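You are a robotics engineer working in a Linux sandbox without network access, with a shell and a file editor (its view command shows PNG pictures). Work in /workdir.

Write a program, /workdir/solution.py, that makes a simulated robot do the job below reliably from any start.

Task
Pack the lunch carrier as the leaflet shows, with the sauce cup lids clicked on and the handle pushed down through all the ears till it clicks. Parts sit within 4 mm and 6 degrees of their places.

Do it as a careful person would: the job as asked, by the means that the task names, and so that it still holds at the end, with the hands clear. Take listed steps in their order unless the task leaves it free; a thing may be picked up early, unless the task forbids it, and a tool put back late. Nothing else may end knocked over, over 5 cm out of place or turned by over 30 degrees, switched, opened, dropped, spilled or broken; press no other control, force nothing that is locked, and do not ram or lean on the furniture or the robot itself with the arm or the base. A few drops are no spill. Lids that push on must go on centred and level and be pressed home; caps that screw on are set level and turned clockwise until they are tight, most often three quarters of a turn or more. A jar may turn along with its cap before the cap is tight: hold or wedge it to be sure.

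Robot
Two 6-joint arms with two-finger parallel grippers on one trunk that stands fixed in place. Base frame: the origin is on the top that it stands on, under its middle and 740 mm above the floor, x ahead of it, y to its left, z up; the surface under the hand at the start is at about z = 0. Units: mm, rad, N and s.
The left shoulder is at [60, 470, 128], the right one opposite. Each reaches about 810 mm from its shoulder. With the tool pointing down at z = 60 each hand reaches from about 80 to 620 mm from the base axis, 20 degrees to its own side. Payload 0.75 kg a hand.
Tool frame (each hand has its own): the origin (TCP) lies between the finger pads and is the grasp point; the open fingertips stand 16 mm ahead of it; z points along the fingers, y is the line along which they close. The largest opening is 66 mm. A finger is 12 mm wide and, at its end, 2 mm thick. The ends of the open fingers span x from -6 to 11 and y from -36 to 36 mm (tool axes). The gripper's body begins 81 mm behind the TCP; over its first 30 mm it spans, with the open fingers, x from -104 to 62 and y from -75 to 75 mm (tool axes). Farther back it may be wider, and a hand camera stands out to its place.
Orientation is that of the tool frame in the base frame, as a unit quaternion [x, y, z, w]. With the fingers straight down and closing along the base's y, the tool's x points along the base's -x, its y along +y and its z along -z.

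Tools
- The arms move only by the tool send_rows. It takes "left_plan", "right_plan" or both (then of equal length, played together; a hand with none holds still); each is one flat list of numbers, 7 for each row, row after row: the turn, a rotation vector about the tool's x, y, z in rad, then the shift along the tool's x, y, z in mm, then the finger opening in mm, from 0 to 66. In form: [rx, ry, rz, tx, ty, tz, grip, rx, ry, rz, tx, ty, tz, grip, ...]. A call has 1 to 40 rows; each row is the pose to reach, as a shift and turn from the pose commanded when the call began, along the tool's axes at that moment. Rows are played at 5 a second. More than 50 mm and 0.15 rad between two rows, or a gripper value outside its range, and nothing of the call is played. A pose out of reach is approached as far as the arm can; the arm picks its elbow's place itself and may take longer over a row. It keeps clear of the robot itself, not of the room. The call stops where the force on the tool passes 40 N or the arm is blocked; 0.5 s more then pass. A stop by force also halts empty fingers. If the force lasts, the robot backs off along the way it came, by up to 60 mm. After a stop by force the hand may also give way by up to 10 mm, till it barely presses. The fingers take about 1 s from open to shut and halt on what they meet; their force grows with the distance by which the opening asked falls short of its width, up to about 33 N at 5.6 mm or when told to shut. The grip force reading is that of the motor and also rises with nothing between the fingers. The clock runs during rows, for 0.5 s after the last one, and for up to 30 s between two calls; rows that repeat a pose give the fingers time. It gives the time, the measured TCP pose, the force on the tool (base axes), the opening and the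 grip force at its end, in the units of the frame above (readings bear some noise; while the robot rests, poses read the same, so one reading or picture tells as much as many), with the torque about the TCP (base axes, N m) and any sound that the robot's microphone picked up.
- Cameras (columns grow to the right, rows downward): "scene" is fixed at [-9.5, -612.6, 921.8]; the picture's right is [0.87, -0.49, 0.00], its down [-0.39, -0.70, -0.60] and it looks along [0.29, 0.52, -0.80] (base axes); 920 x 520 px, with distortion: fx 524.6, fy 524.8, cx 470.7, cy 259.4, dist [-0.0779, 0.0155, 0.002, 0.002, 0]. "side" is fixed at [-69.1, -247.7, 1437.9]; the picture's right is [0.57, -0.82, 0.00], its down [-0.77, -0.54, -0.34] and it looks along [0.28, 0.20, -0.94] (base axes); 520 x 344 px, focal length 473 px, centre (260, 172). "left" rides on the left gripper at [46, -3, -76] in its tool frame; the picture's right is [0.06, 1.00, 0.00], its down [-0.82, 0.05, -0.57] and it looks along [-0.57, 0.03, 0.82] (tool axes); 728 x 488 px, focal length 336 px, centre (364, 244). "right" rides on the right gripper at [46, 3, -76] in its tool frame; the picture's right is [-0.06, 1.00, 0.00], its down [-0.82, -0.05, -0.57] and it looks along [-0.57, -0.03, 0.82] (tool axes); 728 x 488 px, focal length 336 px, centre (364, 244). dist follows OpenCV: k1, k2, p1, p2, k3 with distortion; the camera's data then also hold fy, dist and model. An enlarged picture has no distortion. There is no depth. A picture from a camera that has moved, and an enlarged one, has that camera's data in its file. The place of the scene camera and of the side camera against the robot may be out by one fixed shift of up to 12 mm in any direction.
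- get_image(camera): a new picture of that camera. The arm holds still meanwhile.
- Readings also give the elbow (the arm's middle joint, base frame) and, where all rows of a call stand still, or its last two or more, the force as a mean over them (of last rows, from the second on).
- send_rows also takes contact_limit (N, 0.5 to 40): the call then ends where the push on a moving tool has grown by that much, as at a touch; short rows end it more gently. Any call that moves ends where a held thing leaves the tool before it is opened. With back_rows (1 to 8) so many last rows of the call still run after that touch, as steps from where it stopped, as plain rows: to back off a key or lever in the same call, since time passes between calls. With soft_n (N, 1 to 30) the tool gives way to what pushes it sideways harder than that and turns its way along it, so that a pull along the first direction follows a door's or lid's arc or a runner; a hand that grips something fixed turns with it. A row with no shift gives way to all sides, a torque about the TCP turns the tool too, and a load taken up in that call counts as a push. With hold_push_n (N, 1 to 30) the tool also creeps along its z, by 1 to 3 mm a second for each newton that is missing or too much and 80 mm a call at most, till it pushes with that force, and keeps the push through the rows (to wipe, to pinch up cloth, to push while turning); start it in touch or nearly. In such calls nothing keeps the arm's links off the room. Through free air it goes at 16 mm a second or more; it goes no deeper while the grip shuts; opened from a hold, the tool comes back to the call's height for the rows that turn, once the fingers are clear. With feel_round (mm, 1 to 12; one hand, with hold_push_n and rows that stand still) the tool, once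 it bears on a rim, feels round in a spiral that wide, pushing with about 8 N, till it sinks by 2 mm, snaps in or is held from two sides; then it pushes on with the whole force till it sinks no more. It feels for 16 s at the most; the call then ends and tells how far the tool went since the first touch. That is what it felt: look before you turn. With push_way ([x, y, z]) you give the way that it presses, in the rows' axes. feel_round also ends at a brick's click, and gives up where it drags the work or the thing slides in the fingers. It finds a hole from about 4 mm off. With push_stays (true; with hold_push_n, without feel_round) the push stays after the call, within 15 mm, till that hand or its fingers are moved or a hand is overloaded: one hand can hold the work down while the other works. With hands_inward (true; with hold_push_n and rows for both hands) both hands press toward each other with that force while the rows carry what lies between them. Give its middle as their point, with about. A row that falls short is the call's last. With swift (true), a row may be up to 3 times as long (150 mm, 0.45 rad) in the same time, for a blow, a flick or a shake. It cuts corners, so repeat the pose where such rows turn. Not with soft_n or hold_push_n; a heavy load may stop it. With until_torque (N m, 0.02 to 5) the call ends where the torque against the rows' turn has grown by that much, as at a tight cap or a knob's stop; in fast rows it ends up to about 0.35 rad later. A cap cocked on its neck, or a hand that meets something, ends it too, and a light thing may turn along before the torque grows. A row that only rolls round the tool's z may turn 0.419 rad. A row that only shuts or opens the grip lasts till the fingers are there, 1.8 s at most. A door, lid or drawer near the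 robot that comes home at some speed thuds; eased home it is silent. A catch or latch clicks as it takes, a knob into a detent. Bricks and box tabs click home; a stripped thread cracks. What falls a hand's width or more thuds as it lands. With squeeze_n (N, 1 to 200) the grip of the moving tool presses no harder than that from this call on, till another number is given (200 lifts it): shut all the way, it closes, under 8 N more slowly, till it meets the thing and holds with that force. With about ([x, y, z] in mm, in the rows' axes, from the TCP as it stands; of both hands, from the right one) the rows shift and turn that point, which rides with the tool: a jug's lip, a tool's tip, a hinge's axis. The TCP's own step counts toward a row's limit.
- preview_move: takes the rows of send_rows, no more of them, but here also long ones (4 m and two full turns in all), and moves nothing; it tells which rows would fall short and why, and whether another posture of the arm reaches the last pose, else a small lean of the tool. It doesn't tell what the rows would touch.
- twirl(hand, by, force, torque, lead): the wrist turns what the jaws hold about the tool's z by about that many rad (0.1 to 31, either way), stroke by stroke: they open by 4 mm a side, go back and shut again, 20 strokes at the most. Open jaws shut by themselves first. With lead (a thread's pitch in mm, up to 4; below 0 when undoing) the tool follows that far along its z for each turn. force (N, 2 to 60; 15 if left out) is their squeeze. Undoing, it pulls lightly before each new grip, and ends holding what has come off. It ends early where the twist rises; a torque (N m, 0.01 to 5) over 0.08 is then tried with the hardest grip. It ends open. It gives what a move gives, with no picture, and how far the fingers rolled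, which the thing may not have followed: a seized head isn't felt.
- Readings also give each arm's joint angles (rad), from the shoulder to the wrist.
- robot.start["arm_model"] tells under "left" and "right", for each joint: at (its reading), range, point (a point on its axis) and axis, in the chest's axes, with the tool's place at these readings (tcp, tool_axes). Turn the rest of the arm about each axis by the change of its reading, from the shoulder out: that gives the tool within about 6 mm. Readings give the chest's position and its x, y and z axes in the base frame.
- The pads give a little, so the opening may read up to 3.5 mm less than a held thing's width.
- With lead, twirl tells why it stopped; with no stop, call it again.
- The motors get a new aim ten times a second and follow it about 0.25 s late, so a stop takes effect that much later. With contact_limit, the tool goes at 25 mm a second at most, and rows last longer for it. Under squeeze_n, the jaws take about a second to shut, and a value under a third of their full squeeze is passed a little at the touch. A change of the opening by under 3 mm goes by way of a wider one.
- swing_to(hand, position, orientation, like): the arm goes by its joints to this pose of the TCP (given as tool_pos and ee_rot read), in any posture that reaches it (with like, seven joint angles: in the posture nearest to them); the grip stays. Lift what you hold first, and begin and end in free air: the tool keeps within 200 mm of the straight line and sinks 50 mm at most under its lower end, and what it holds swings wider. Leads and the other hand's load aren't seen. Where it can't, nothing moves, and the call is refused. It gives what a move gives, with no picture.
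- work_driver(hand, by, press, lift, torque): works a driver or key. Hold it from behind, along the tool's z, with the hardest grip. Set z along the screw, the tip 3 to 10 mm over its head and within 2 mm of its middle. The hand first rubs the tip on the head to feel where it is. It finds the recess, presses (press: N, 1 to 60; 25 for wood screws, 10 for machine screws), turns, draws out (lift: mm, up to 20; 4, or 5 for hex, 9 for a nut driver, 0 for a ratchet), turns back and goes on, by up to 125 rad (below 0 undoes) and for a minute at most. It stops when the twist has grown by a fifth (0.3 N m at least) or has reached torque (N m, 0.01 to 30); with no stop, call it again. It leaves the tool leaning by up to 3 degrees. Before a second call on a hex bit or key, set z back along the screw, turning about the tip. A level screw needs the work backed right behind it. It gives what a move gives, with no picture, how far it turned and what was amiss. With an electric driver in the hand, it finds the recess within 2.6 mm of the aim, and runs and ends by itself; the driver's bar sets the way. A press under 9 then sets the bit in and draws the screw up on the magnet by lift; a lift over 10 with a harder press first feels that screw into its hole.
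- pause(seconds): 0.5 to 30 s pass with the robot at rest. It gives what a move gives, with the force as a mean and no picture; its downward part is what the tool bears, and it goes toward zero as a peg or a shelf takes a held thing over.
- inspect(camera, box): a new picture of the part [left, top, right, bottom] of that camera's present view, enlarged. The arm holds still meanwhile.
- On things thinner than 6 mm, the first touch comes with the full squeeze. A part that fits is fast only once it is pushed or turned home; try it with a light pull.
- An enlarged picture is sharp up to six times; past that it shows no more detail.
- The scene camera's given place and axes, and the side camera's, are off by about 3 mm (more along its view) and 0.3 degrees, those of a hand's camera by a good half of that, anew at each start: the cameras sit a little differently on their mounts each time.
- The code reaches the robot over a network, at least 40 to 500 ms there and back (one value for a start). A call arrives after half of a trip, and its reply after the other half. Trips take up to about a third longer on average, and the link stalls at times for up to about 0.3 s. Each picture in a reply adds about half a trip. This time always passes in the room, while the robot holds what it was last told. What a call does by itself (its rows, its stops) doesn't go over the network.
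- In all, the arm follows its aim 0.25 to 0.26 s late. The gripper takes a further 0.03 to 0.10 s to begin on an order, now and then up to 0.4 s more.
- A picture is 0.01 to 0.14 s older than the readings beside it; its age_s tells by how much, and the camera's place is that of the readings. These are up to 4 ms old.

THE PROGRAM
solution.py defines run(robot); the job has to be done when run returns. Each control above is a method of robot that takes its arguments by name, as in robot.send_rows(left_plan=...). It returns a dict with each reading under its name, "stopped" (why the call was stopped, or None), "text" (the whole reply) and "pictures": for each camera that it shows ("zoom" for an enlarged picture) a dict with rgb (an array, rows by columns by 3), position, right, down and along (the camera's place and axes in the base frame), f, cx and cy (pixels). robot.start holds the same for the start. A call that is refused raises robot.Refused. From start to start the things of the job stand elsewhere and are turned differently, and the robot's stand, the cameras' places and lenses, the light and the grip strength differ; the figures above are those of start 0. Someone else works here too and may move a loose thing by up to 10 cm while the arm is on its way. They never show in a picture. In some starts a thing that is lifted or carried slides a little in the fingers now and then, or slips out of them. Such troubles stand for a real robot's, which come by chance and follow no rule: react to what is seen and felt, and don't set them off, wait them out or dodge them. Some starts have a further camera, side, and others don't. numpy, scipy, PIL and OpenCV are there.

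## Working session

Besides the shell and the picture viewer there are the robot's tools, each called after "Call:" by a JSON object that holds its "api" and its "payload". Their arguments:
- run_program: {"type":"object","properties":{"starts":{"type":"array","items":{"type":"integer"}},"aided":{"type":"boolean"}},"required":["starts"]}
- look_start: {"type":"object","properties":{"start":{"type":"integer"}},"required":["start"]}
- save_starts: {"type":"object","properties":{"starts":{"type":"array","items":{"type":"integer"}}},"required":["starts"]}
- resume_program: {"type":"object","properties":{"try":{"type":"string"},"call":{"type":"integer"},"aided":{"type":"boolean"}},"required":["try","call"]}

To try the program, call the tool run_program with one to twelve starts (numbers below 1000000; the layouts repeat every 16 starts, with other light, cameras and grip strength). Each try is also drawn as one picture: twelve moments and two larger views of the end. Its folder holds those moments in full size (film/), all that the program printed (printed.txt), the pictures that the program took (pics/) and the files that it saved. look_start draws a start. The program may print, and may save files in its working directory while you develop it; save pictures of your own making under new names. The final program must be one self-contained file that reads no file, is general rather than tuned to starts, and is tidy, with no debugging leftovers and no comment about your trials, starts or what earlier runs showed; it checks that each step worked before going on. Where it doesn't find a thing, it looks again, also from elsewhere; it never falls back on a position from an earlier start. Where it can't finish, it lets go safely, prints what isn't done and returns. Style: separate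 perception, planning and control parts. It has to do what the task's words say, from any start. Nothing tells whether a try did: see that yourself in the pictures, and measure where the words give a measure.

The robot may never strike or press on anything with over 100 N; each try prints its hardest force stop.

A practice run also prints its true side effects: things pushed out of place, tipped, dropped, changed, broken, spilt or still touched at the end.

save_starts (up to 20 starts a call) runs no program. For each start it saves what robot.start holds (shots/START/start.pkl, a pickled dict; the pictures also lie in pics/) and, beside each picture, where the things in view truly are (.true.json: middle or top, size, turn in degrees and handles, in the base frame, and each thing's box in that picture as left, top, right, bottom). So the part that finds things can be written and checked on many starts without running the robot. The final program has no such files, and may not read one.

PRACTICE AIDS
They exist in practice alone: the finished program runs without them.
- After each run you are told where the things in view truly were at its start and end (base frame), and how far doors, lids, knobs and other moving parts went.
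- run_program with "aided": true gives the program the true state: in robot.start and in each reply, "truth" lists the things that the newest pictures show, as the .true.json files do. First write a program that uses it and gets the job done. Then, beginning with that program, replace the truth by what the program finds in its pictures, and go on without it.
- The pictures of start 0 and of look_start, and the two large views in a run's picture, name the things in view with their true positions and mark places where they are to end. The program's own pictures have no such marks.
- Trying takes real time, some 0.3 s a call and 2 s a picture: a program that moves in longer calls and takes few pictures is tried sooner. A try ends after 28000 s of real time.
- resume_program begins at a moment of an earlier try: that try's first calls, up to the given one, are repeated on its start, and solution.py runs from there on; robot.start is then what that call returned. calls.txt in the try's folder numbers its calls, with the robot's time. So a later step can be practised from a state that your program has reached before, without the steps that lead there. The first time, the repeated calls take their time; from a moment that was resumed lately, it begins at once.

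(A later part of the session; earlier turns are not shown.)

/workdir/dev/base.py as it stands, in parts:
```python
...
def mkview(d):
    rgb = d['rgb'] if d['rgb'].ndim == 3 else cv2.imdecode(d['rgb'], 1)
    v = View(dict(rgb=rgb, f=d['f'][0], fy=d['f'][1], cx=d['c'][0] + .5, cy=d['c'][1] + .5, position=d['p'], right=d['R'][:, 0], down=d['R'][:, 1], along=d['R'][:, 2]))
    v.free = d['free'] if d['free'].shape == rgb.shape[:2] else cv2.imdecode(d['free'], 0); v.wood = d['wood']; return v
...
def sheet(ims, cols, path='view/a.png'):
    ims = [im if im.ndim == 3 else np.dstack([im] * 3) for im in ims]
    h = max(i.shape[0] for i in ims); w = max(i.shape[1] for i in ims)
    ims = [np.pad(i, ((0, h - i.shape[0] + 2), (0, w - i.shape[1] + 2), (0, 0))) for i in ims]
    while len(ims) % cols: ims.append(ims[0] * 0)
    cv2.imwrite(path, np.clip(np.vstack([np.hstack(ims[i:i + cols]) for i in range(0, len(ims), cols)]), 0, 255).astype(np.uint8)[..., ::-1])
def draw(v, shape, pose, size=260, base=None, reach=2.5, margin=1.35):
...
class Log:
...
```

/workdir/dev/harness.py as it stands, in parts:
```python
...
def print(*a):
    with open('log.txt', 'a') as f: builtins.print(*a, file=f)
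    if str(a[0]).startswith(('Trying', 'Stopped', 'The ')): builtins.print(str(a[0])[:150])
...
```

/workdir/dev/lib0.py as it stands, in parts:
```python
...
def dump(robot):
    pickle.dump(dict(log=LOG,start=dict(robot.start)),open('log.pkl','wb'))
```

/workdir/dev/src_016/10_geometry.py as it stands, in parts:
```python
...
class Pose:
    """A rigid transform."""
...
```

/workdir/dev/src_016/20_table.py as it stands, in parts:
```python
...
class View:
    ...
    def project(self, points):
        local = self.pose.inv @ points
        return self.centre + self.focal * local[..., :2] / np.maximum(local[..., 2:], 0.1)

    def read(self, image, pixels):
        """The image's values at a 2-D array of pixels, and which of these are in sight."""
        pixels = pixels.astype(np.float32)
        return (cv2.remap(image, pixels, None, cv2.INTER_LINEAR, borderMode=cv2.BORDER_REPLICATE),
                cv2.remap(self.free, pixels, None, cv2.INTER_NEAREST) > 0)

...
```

```bash
cd /workdir && cat > dev/ups_mk.py <<'E'
exec(open('dev/base.py').read())
from collections import Counter
out=[]
for run in ('020_19','021_31','021_32','020_28'):
    L=Log(run); cnt=Counter(d['n'] for d in L.views); k=0
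    for n,c in cnt.items():
        if c>=14 and n>40:
            k+=1
            if run.startswith('020') and k>4: continue
            vs=[d for d in L.views if d['n']==n]
            tr={}
            for m,name,kw,r in L.log:
                if n-32<m<=n:
                    for t in r.get('truth') or []: tr[t['name'],round(t['centre'][0]/8),round(t['centre'][1]/8)]=t
            out.append((run,n,vs,list(tr.values())))
pickle.dump(out,open('dev/ups.pkl','wb'))
ims=[]
class Sh: radius=28; height=0
for run,n,vs,tr in out:
    print(run,n,[(t['name'][-4:],t['centre'],t['tilt']) for t in tr if t['tilt']>20])
for idx,sel in ((4,0),(4,1),(7,0),(7,1),(13,0)):
    run,n,vs,tr=out[idx]; t=[t for t in tr if t['tilt']>20 and 'cup' in t['name']]; t=sorted(t,key=lambda t:-t['tilt'])[sel]; row=[]
    for d in vs:
        v=mkview(d); p=np.add(t['centre'],(8,-4,0) if run=='021_31' else (-2,6,0)); im=draw(v,Sh,Pose(p),150)
        if im is not None and v.read(v.free,v.project(np.array([[p]])))[1].all(): row.append(im)
    ims+= (row[-8:]+[row[0]*0]*8)[:8]
sheet(ims,8)
E
python3 dev/ups_mk.py | cut -c1-160
```

```text
020_19 111 []
020_19 188 [(' cup', [383.0, 283.0, 22.0], 87)]
020_19 233 [(' cup', [383.0, 283.0, 22.0], 87)]
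020_19 278 [(' cup', [383.0, 283.0, 22.0], 87)]
021_31 136 [(' cup', [299.0, 474.0, 21.0], 86), (' cup', [373.0, 278.0, 21.0], 87), ('roll', [323.0, -283.0, 14.0], 138)]
021_31 170 [(' cup', [299.0, 474.0, 21.0], 86), (' cup', [373.0, 278.0, 21.0], 87), ('roll', [323.0, -283.0, 14.0], 138)]
021_31 204 [(' cup', [299.0, 474.0, 21.0], 86), (' cup', [373.0, 278.0, 21.0], 87), ('roll', [323.0, -283.0, 14.0], 138)]
021_32 142 [(' cup', [360.0, 215.0, 21.0], 87), ('roll', [114.0, -157.0, 15.0], 90), (' cup', [275.0, 294.0, 21.0], 88)]
021_32 176 [(' cup', [360.0, 215.0, 21.0], 87), ('roll', [114.0, -157.0, 15.0], 90), (' cup', [275.0, 294.0, 21.0], 88)]
021_32 210 [(' cup', [360.0, 215.0, 21.0], 87), ('roll', [114.0, -157.0, 15.0], 90), (' cup', [275.0, 294.0, 21.0], 88)]
021_32 244 [(' cup', [360.0, 215.0, 21.0], 87), ('roll', [114.0, -157.0, 15.0], 90), (' cup', [275.0, 294.0, 21.0], 88)]
021_32 278 [(' cup', [360.0, 215.0, 21.0], 87), ('roll', [114.0, -157.0, 15.0], 90), (' cup', [275.0, 294.0, 21.0], 88)]
021_32 312 [(' cup', [360.0, 215.0, 21.0], 87), ('roll', [114.0, -157.0, 15.0], 90), (' cup', [275.0, 294.0, 21.0], 88)]
021_32 373 [(' cup', [358.0, 199.0, 16.0], 180), ('roll', [114.0, -157.0, 15.0], 90), (' cup', [275.0, 294.0, 21.0], 88)]
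021_32 434 [(' cup', [341.0, 185.0, 22.0], 87), ('roll', [114.0, -157.0, 15.0], 90), (' cup', [275.0, 294.0, 21.0], 88)]
021_32 474 [(' cup', [341.0, 185.0, 22.0], 87), ('roll', [114.0, -157.0, 15.0], 90), (' cup', [275.0, 294.0, 21.0], 88)]
021_32 535 []
021_32 569 []
021_32 630 [(' cup', [343.0, 148.0, 21.0], 88), ('roll', [114.0, -157.0, 15.0], 90), (' cup', [275.0, 294.0, 21.0], 88)]
021_32 700 [('roll', [114.0, -157.0, 15.0], 90), (' cup', [275.0, 294.0, 21.0], 88)]
021_32 734 [('roll', [114.0, -157.0, 15.0], 90), (' cup', [275.0, 294.0, 21.0], 88)]
021_32 768 [('roll', [114.0, -157.0, 15.0], 90), (' cup', [275.0, 294.0, 21.0], 88)]
020_28 142 []
020_28 307 [('roll', [230.0, -272.0, 19.0], 90)]
020_28 352 [('roll', [230.0, -272.0, 19.0], 90)]
020_28 397 [('roll', [230.0, -272.0, 19.0], 90)]
```

View /workdir/view/a.png

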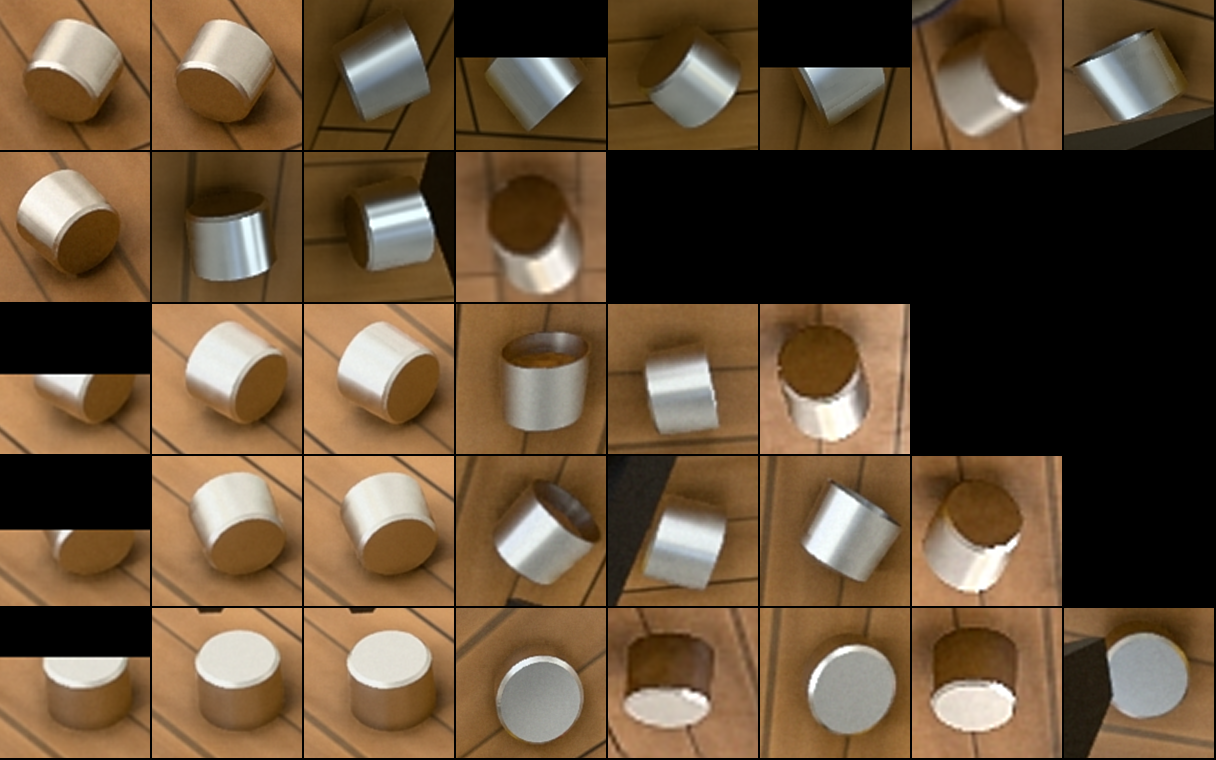

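```bash
cd /workdir && wc -l src/*.py && cat src/00_head.py src/05_sizes.py src/10_geometry.py
```

```text
   14 src/00_head.py
    9 src/05_sizes.py
  235 src/10_geometry.py
  242 src/20_table.py
  475 src/30_parts.py
  220 src/35_scene.py
  245 src/40_plan.py
  215 src/50_control.py
  346 src/60_job.py
 2001 total
"""Packs the lunch carrier in the leaflet's order with two soft, roughly calibrated arms.

The seams of the table top serve as a ruler: every hand picture is registered to them, which
calibrates the arms as they work. Each part is looked at before it is gripped, in the hand and
after it is set down, and a step is repeated where it did not work.

Parts: geometry, perception, planning, control, the job. Units: mm, rad, N.
"""
import copy

import cv2
import numpy as np
from scipy.spatial.transform import Rotation

# The table and the gripper.
PLANK = 45.0
TABLE_AREA = (-60, 800, -750, 650)
WORK_AREA = (0, 600, -600, 600)
TIP = 16.0
OPEN = 66.0
FINGER_SECTIONS = [(16, (-1.5, 8.5), (0, 2)), (0, (-7, 12), (1.4, 10)), (-16, (-13, 15.5), (2.8, 17.5)),
                   (-36, (-20, 21), (4.5, 26.5)), (-48, (-25, 30), (6, 29.5)), (-62, (-25, 30), (7, 31))]


# ======================================================================================
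# Geometry
# ======================================================================================

UP = np.array([0.0, 0.0, 1.0])


class Trouble(Exception):
    """A step did not work."""


def rot(vector):
    return Rotation.from_rotvec(vector).as_matrix()


def rotvec(matrix):
    return Rotation.from_matrix(matrix).as_rotvec()


def unit(v):
    return v / np.maximum(np.linalg.norm(v, axis=-1, keepdims=True), 1e-9)


def wrap(x, period=2 * np.pi):
    return (x + period / 2) % period - period / 2


def heading(angle):
    return np.stack([np.cos(angle), np.sin(angle), 0.0 * angle], -1)


class Pose:
    """A rigid transform."""

    def __init__(self, p=(0, 0, 0), R=np.eye(3)):
        self.p = np.array(p, float)
        self.R = np.array(R, float)

    @staticmethod
    def flat(p, yaw=0.0):
        return Pose(p, rot(UP * yaw))

    def __matmul__(self, other):
        if isinstance(other, Pose):
            return Pose(self.p + self.R @ other.p, self.R @ other.R)
        return np.asarray(other, float) @ self.R.T + self.p

    @property
    def inv(self):
        return Pose(-self.p @ self.R, self.R.T)

    @property
    def yaw(self):
        return np.arctan2(self.R[1, 0], self.R[0, 0])

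    @property
    def tilt(self):
        return np.arccos(np.clip(self.R[2, 2], -1, 1))

    def raised(self, height):
        return Pose(self.p + UP * height, self.R)

    def backed(self, distance):
        return self @ Pose(-UP * distance)

    def turned(self, angle):
        return Pose(self.p, self.R @ rot(UP * angle))

    def moved(self, twist):
        """Shifted by twist[:3] and turned about its own origin by twist[3:], in world axes."""
        return Pose(self.p + twist[:3], rot(twist[3:]) @ self.R)

    def twist_to(self, other):
        return np.r_[other.p - self.p, rotvec(other.R @ self.R.T)]


def pointing(p, yaw, lean=0.0, toward=None):
    """A tool pose with the fingers down and the camera facing yaw; the fingers lean toward a heading."""
    toward = yaw if toward is None else toward
    return Pose(p, rot(heading(toward - np.pi / 2) * lean) @ rot(UP * yaw) @ np.diag([-1.0, 1.0, -1.0]))


def gap(a, b):
    """Distance of two poses seen from above."""
    return float(np.hypot(*(a.p - b.p)[:2]))


def robust_solve(residuals, x, prior, scales):
    """Least squares that ignores outliers; prior is the information matrix about x = 0.

    Gives the solution and the information that the residuals hold about it."""
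    x = np.array(x, float)
    for scale in scales:
        r = residuals(x)
        J = np.stack([(residuals(x + d) - r) / 1e-5 for d in 1e-5 * np.eye(len(x))], 1)
        weighted = J.T / (scale * (1 + (r / scale) ** 2 / 4)) ** 2
        info = weighted @ J
        x -= np.linalg.solve(info + prior, weighted @ r + prior @ x)
    return x, info


class Chain:
    """The nominal kinematics of one arm."""

    JOINTS = [0, 1, 3, 4, 5, 6]

    def __init__(self, model, chest):
        self.at = np.array(model["at"])[self.JOINTS]
        self.limits = np.array(model["range"])[self.JOINTS]
        self.points = np.array(model["point"])[self.JOINTS] + chest
        self.axes = unit(np.array(model["axis"])[self.JOINTS])
        self.home = Pose(np.add(model["tcp"], chest), rot(rotvec(np.transpose(model["tool_axes"]))))
        self.shoulder = self.points[1]

    def frames(self, q):
        """The tool's pose, and a point and the direction of each joint's axis."""
        link, points, axes = Pose(), [], []
        for point, axis, turn in zip(self.points, self.axes, rot(self.axes * (q - self.at)[:, None])):
            points.append(link @ point)
            axes.append(link.R @ axis)
            link = link @ Pose(point - turn @ point, turn)
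        return link @ self.home, np.array(points), np.array(axes)

    def tool(self, q):
        return self.frames(q)[0]

    def jacobian(self, q):
        tool, points, axes = self.frames(q)
        return tool, np.vstack([np.cross(axes, tool.p - points).T, axes.T])

    def weight_torques(self, q):
        """Rough torques of the arm's own weight in N m."""
        tool, points, axes = self.frames(q)
        centres = np.array([points[0], 0.3 * points[1] + 0.7 * points[2], (points[2] + points[3]) / 2,
                            (points[3] + points[4]) / 2, tool @ (0, 0, -160), tool @ (-10, 0, -100)])
        newtons = np.triu(np.tile([0.0, 7.8, 3.1, 4.0, 1.2, 5.9], (6, 1)))
        levers = newtons @ centres - newtons.sum(1)[:, None] * points
        return (axes * np.cross(UP, levers)).sum(1) / 1000

    def solve(self, pose, q):
        """Joint angles near q that reach the pose, or None."""
        q = np.array(q, float)
        for _ in range(25):
            tool, J = self.jacobian(q)
            step = np.linalg.lstsq(J, tool.twist_to(pose), rcond=None)[0]
            size = np.abs(step).max()
            q += step * min(1.0, 0.5 / max(size, 1e-9))
            if size < 1e-4:
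                return q
        return None

    def posture(self, pose):
        """Joint angles with the elbow up and the wrist unflipped that reach the pose, or None."""
        wrist = pose @ (self.home.inv @ self.points[4]) - self.shoulder
        if np.linalg.norm(wrist) > np.linalg.norm(np.diff(self.points[[1, 2, 4]], axis=0), axis=1).sum() - 8:
            return None
        at_home = self.points[4] - self.shoulder
        swing = np.arctan2(wrist[1], wrist[0]) - np.arctan2(at_home[1], at_home[0])
        q = np.array([self.at[0] + swing * self.axes[0, 2], 0.0, 1.7, 0.0, 1.3, 0.0])
        tool, _, axes = self.frames(q)
        q[5] = np.arctan2(axes[5] @ np.cross(tool.R[:, 0], pose.R[:, 0]), tool.R[:, 0] @ pose.R[:, 0])
        q = self.solve(pose, q)
        return None if q is None or self.margin(wrap(q)) < 0.05 else wrap(q)

    def margin(self, q):
        return min((q - self.limits[:, 0]).min(), (self.limits[:, 1] - q).min())


class Calibration:
    """Where an arm's tool and camera truly are, learnt from registered pictures.

    Unknowns, six each: joint offsets, joint sag, the camera's mount and the arm's foot."""

    SPREAD = np.r_[0.015, 0.015, 0.015, 0.05, 0.05, 0.05, 1e-6, 0.001, 0.001, 0.01, 0.01, 0.01,
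                   1.7, 1.7, 1.7, 0.005, 0.005, 0.005, 10, 10, 4, 0.008, 0.008, 0.008]
    NOISE = np.diag(np.r_[[0.2] * 3, [0.0008] * 3] ** 2)

    def __init__(self, chain, mount):
        self.chain = chain
        self.given_mount = mount
        self.x = np.zeros(24)
        self.covariance = np.diag(self.SPREAD ** 2)
        self.fixes = []

    def _foot(self, x):
        return Pose(self.chain.points[0]).moved(x[18:]) @ Pose(-self.chain.points[0])

    def _bend(self, q, x):
        return x[:6] + x[6:12] * self.chain.weight_torques(q)

    def mount(self, x=None):
        return self.given_mount.moved((self.x if x is None else x)[12:18])

    def tool(self, q, x=None):
        x = self.x if x is None else x
        return self._foot(x) @ self.chain.tool(q + self._bend(q, x))

    def joints(self, pose, near=None):
        """The joint readings at which the tool truly has this pose, or None."""
        local = self._foot(self.x).inv @ pose
        q = self.chain.posture(local) if near is None else self.chain.solve(local, near + self.x[:6])
        return None if q is None else q - self._bend(q - self._bend(q - self.x[:6], self.x), self.x)

    def _camera_and_slope(self, q):
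        camera = self.tool(q) @ self.mount()
        tried = [self.x + d for d in np.diag(self.SPREAD * 1e-3)]
        slope = np.stack([camera.twist_to(self.tool(q, x) @ self.mount(x)) for x in tried], 1)
        return camera, slope / (self.SPREAD * 1e-3)

    def expect_camera(self, q):
        """The camera's pose and its covariance."""
        camera, slope = self._camera_and_slope(q)
        return camera, slope @ self.covariance @ slope.T + 4 * self.NOISE

    def learn(self, q, camera, covariance):
        """Takes in that the camera was seen at this pose while the joints read q."""
        self.fixes.append({"q": q, "camera": camera, "info": np.linalg.inv(covariance + self.NOISE)})
        early = len(self.fixes) <= 8
        for _ in range(2 if early else 1):
            for fix in self.fixes if early else self.fixes[-1:]:
                expected, fix["slope"] = self._camera_and_slope(fix["q"])
                fix["value"] = expected.twist_to(fix["camera"]) + fix["slope"] @ self.x
            weights = np.ones(len(self.fixes))
            for _ in range(4):
                info, pull = np.diag(self.SPREAD ** -2.0), np.zeros(24)
                for weight, fix in zip(weights, self.fixes):
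                    gain = weight * fix["slope"].T @ fix["info"]
                    info += gain @ fix["slope"]
                    pull += gain @ fix["value"]
                self.covariance = np.linalg.inv(info)
                self.x = self.covariance @ pull
                misses = [fix["value"] - fix["slope"] @ self.x for fix in self.fixes]
                weights = [1 / (1 + m @ fix["info"] @ m / 25) for m, fix in zip(misses, self.fixes)]
```

```bash
cd /workdir && cat src/20_table.py
```

```text
# ======================================================================================
# Perception: pictures and the table
# ======================================================================================

def ramp(x, zero, one):
    return np.clip((x - zero) / (one - zero), 0, 1)


def finger_points(opening):
    """Corners of both fingers in the tool frame, as an array [finger, point, axis]."""
    one = np.array([(x, opening / 2 + y, z) for z, xs, ys in FINGER_SECTIONS for x in xs for y in ys])
    return np.stack([one, one * (1, -1, 1)])


class View:
    """A picture with its camera's pose."""

    def __init__(self, picture):
        self.rgb = np.asarray(picture["rgb"])
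        self.size = np.array(self.rgb.shape[1::-1])
        self.focal = np.array([picture["f"], picture.get("fy", picture["f"])], float)
        self.centre = np.array([picture["cx"], picture["cy"]]) - 0.5
        axes = np.stack([picture["right"], picture["down"], picture["along"]], 1)
        self.pose = Pose(picture["position"], rot(rotvec(axes)))
        self.free = np.ones(self.rgb.shape[:2], np.uint8)
        self.wood = self.screen = None
        self.tones = {}

    def within(self, frame):
        """The same picture with its camera's pose told in another frame."""
        other = copy.copy(self)
        other.pose = frame.inv @ self.pose
        return other

    def into(self, tin):
        """The same picture for a look at what lies in a tin, whose walls hide some of it."""
        other, camera = copy.copy(self), tin.pose.inv @ self.pose
        other.screen = lambda before_camera: tin.shape.hides(camera @ before_camera, camera.p)
        return other

    def project(self, points):
        local = self.pose.inv @ points
        return self.centre + self.focal * local[..., :2] / np.maximum(local[..., 2:], 0.1)

    def read(self, image, pixels):
        """The image's values at a 2-D array of pixels, and which of these are in sight."""
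        pixels = pixels.astype(np.float32)
        return (cv2.remap(image, pixels, None, cv2.INTER_LINEAR, borderMode=cv2.BORDER_REPLICATE),
                cv2.remap(self.free, pixels, None, cv2.INTER_NEAREST) > 0)

    def hide(self, points, border=5):
        """Marks what lies behind a convex body as out of sight."""
        hull = cv2.convexHull(np.clip(self.project(points), -9000, 9000).astype(np.int32))
        cv2.fillConvexPoly(self.free, hull, 0)
        cv2.polylines(self.free, [hull], True, 0, 2 * border)

    def hide_fingers(self, tool, opening):
        for finger in tool @ finger_points(opening):
            for i in range(0, len(finger) - 4, 4):
                self.hide(finger[i:i + 8])

    def box_around(self, points):
        """The part of the picture that shows these points, for an enlargement."""
        pixels = np.clip(self.project(points), 0, self.size)
        low, high = pixels.min(0), pixels.max(0)
        half = self.size / 2 * np.clip(((high - low) / self.size).max(), 1 / 6, 0.9)
        middle = np.clip((low + high) / 2, half, self.size - half)
        return [int(v) for v in np.r_[middle - half, middle + half]]


def meet_level(camera, directions, z=0.0):
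    rays = directions @ camera.R.T
    return camera.p + rays * (z - camera.p[2]) / np.minimum(rays[..., 2:], -1e-3)


def level_grid(area, z, step):
    """Points [x index, y index, axis] that cover area = (x0, x1, y0, y1) at a height."""
    x, y = np.meshgrid(np.arange(area[0], area[1], step), np.arange(area[2], area[3], step), indexing="ij")
    return np.stack([x, y, np.full(x.shape, float(z))], -1)


def top_view(view, image, area, z, step, coarsest):
    """The image as seen from straight above, where a pixel spans less than coarsest mm.

    Gives the grid, the values and where they are valid, or None if nothing is in sight."""
    def sample(grid):
        values, seen = view.read(image, view.project(grid))
        span = ((grid - view.pose.p) ** 2).sum(-1) / max(view.pose.p[2] - z, 1.0) / view.focal[0]
        return grid, values, seen & (span < coarsest)

    grid, _, seen = sample(level_grid(area, z, 10.0))
    if seen.sum() < 9:
        return None
    low, high = grid[seen].min(0) - 10, grid[seen].max(0) + 10
    return sample(level_grid((low[0], high[0], low[1], high[1]), z, step))


def find_seams(view):
    """Camera rays to the dark lines along and across the planks; also notes the wood's colour."""
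    nothing = [np.zeros((0, 3))] * 2
    top = top_view(view, cv2.GaussianBlur(view.rgb.astype(np.float32), (0, 0), 0.6), TABLE_AREA, 0, 1.0, 3.5)
    if top is None:
        return nothing
    grid, image, seen = top
    log = np.log(image + 8)
    smooth = cv2.GaussianBlur(log, (0, 0), 1.5)
    warm, yellow = smooth[..., 0] - smooth[..., 1], smooth[..., 1] - smooth[..., 2]
    brown = seen & (warm > 0.27) & (warm < 0.7) & (yellow > 0.35) & (yellow < 1.35) & (image[..., 0] > 45)
    if brown.sum() < 1500:
        return nothing
    wood = view.wood = np.median(smooth[brown], 0)
    bare = (seen & (abs(warm - wood[0] + wood[1]) < 0.13) & (abs(yellow - wood[1] + wood[2]) < 0.35)
            & (smooth[..., 0] > wood[0] - 0.9))
    bare = cv2.erode(bare.astype(np.uint8), np.ones((9, 9), np.uint8), borderValue=0) > 0
    grey = cv2.GaussianBlur(log[..., :2].mean(-1), (0, 0), 1.4)
    rays = []
    for axis, blur in enumerate([(3, 0.1), (0.1, 3)]):
        line = cv2.GaussianBlur(grey, (0, 0), sigmaX=blur[0], sigmaY=blur[1])
        curve = np.roll(line, 1, axis) + np.roll(line, -1, axis) - 2 * line
        depth = np.minimum(np.roll(line, 4, axis), np.roll(line, -4, axis)) - line
        after, before = np.roll(curve, -1, axis), np.roll(curve, 1, axis)
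        peak = bare & (curve > after) & (curve >= before) & (depth > 0.045)
        points = grid[peak]
        points[:, axis] += 0.5 * (after - before)[peak] / (2 * curve - after - before)[peak]
        rays.append(unit(view.pose.inv @ points))
    return rays


def thinned(rows, count):
    return rows[np.linspace(0, len(rows) - 1, count).astype(int)] if len(rows) > count else rows


def off_nearest(x, marks):
    if len(marks) == 0:
        return np.full(x.shape, 1e3)
    return x - marks[np.abs(x[..., None] - marks).argmin(-1)]


class Table:
    """The seams between the planks, mapped from enlarged pictures of one fixed camera."""

    def __init__(self, views):
        rays = [find_seams(view) for view in views]
        along, across = (np.vstack([r[i] for r in rays]) for i in (0, 1))
        if len(along) < 500:
            raise Trouble("the seams of the table are not to be seen")
        given = views[0].pose
        middle = np.array([300.0, 0.0, 0.0])
        few = thinned(along, 4000)

        def camera(x):
            return Pose(middle + rot(x[2:]) @ (given.p - middle) * (1 + x[1]), rot(x[2:]) @ given.R)

        def rhythm(x):
            return np.exp(2j * np.pi * meet_level(camera(x), few)[:, 0] / PLANK).mean()

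        tried = np.arange(-0.05, 0.051, 0.005)
        x = max((np.array([0, scale, 0, 0, yaw]) for scale in tried for yaw in tried), key=lambda x: abs(rhythm(x)))
        x[0] = np.angle(rhythm(x)) * PLANK / (2 * np.pi)
        x, _ = robust_solve(lambda x: wrap(meet_level(camera(x), few)[:, 0] - x[0], PLANK), x,
                            1e-6 * np.eye(5), [3, 3, 2, 1, 1, 1])
        self.camera = camera(x)
        self.wood = np.median([view.wood for view in views if view.wood is not None], 0)
        for view in views:
            view.pose, view.wood = self.camera, self.wood
        self.seams = x[0] + PLANK * np.arange(-3, 20)
        xs = meet_level(self.camera, along)[:, 0]
        for i, seam in enumerate(self.seams):
            near = xs[abs(xs - seam) < 1.5]
            if len(near) > 60:
                self.seams[i] = np.median(near)
        self.ends, self.end_planks = np.zeros(0), []
        self._add_ends(meet_level(self.camera, across))

    def _add_ends(self, points):
        """Notes the rows of plank ends among these points, and which planks end there."""
        for _ in range(12):
            points = points[abs(off_nearest(points[:, 1], self.ends)) > 6]
            if len(points) < 50:
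                return
            ys = np.sort(points[:, 1])
            y = ys[np.argmax(np.searchsorted(ys, ys + 0.7) - np.searchsorted(ys, ys - 0.7))]
            row = abs(points[:, 1] - y) < 0.9
            planks = np.flatnonzero(np.bincount(np.searchsorted(self.seams, points[row, 0])) > 22)
            if len(planks) >= 2 and np.ptp(planks) >= 2:
                self.ends = np.r_[self.ends, np.median(points[row, 1])]
                self.end_planks.append(planks)
            points = points[~row]

    def _search(self, start, along, across, covariance):
        """A coarse camera pose for an arm that is not calibrated yet."""
        steps = np.radians(np.arange(-10, 10.1, 1.25))
        turns = np.stack(np.meshgrid(steps, steps, steps), -1).reshape(-1, 3)
        shifts = turns @ np.linalg.solve(covariance[3:, 3:], covariance[3:, :3])
        rays = np.einsum("nij,kj->nki", rot(turns), thinned(along, 250) @ start.R.T)
        reach = -rays[..., 0] / rays[..., 2]
        prior, best = np.linalg.inv(covariance + np.diag(np.r_[[9.0] * 3, [1e-4] * 3])), (-np.inf, None)
        for dz in (-16, -8, 0, 8, 16):
            places = start.p + shifts + UP * dz
            rhythm = np.exp(2j * np.pi * (places[:, :1] + reach * places[:, 2:] - self.seams[10]) / PLANK).mean(1)
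            twists = np.c_[places - start.p, turns]
            twists[:, 0] -= np.angle(rhythm) * PLANK / (2 * np.pi)
            scores = abs(rhythm) - 0.002 * ((twists @ prior) * twists).sum(1)
            if scores.max() > best[0]:
                best = scores.max(), twists[scores.argmax()]
        x, _ = robust_solve(lambda x: self._misses(start.moved(x), along, across[:0]), best[1], prior,
                            [3, 3, 2, 1, 0.5, 0.3])
        points = meet_level(start.moved(x), across)

        def support(shift):
            planks = np.searchsorted(self.seams, points[:, 0] + shift[0])
            hits = sum(((abs(points[:, 1] + shift[1] - y) < 1.2) * (0.3 + np.isin(planks, there))).sum()
                       for y, there in zip(self.ends, self.end_planks))
            return hits - 1.5 * (x + shift) @ prior @ (x + shift)

        return x + max((np.array([dx, dy, 0, 0, 0, 0]) for dx in (-PLANK, 0, PLANK)
                        for dy in np.arange(-45.0, 45.0)), key=support)

    def _misses(self, camera, along, across):
        points = meet_level(camera, np.vstack([along, across]))
        misses = np.r_[off_nearest(points[:len(along), 0], self.seams), off_nearest(points[len(along):, 1], self.ends)]
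        return misses / np.hypot(1, ((points - camera.p) ** 2).sum(1) / camera.p[2] / 480)

    def register(self, view, covariance):
        """Corrects the view's pose by the seams in it. Gives its new covariance, or None."""
        start = view.pose
        along, across = find_seams(view)
        if len(along) < 200:
            return None
        along, across = thinned(along, 700), thinned(across, 200)
        unsure = np.trace(covariance[3:, 3:]) > 0.012 ** 2 or np.trace(covariance[:3, :3]) > 4 ** 2
        for coarse in [True] if unsure else [False, True]:
            x = self._search(start, along, across, covariance) if coarse else np.zeros(6)
            loose = np.linalg.inv(9 * covariance)
            x, info = robust_solve(lambda x: self._misses(start.moved(x), along, across), x, loose,
                                   [2, 2, 1, 1, 0.5, 0.3, 0.2, 0.15, 0.15])
            if np.mean(abs(self._misses(start.moved(x), along, across[:0])) < 0.3) > 0.55:
                view.pose = start.moved(x)
                return np.linalg.inv(info / 10 + loose)
        return None
```

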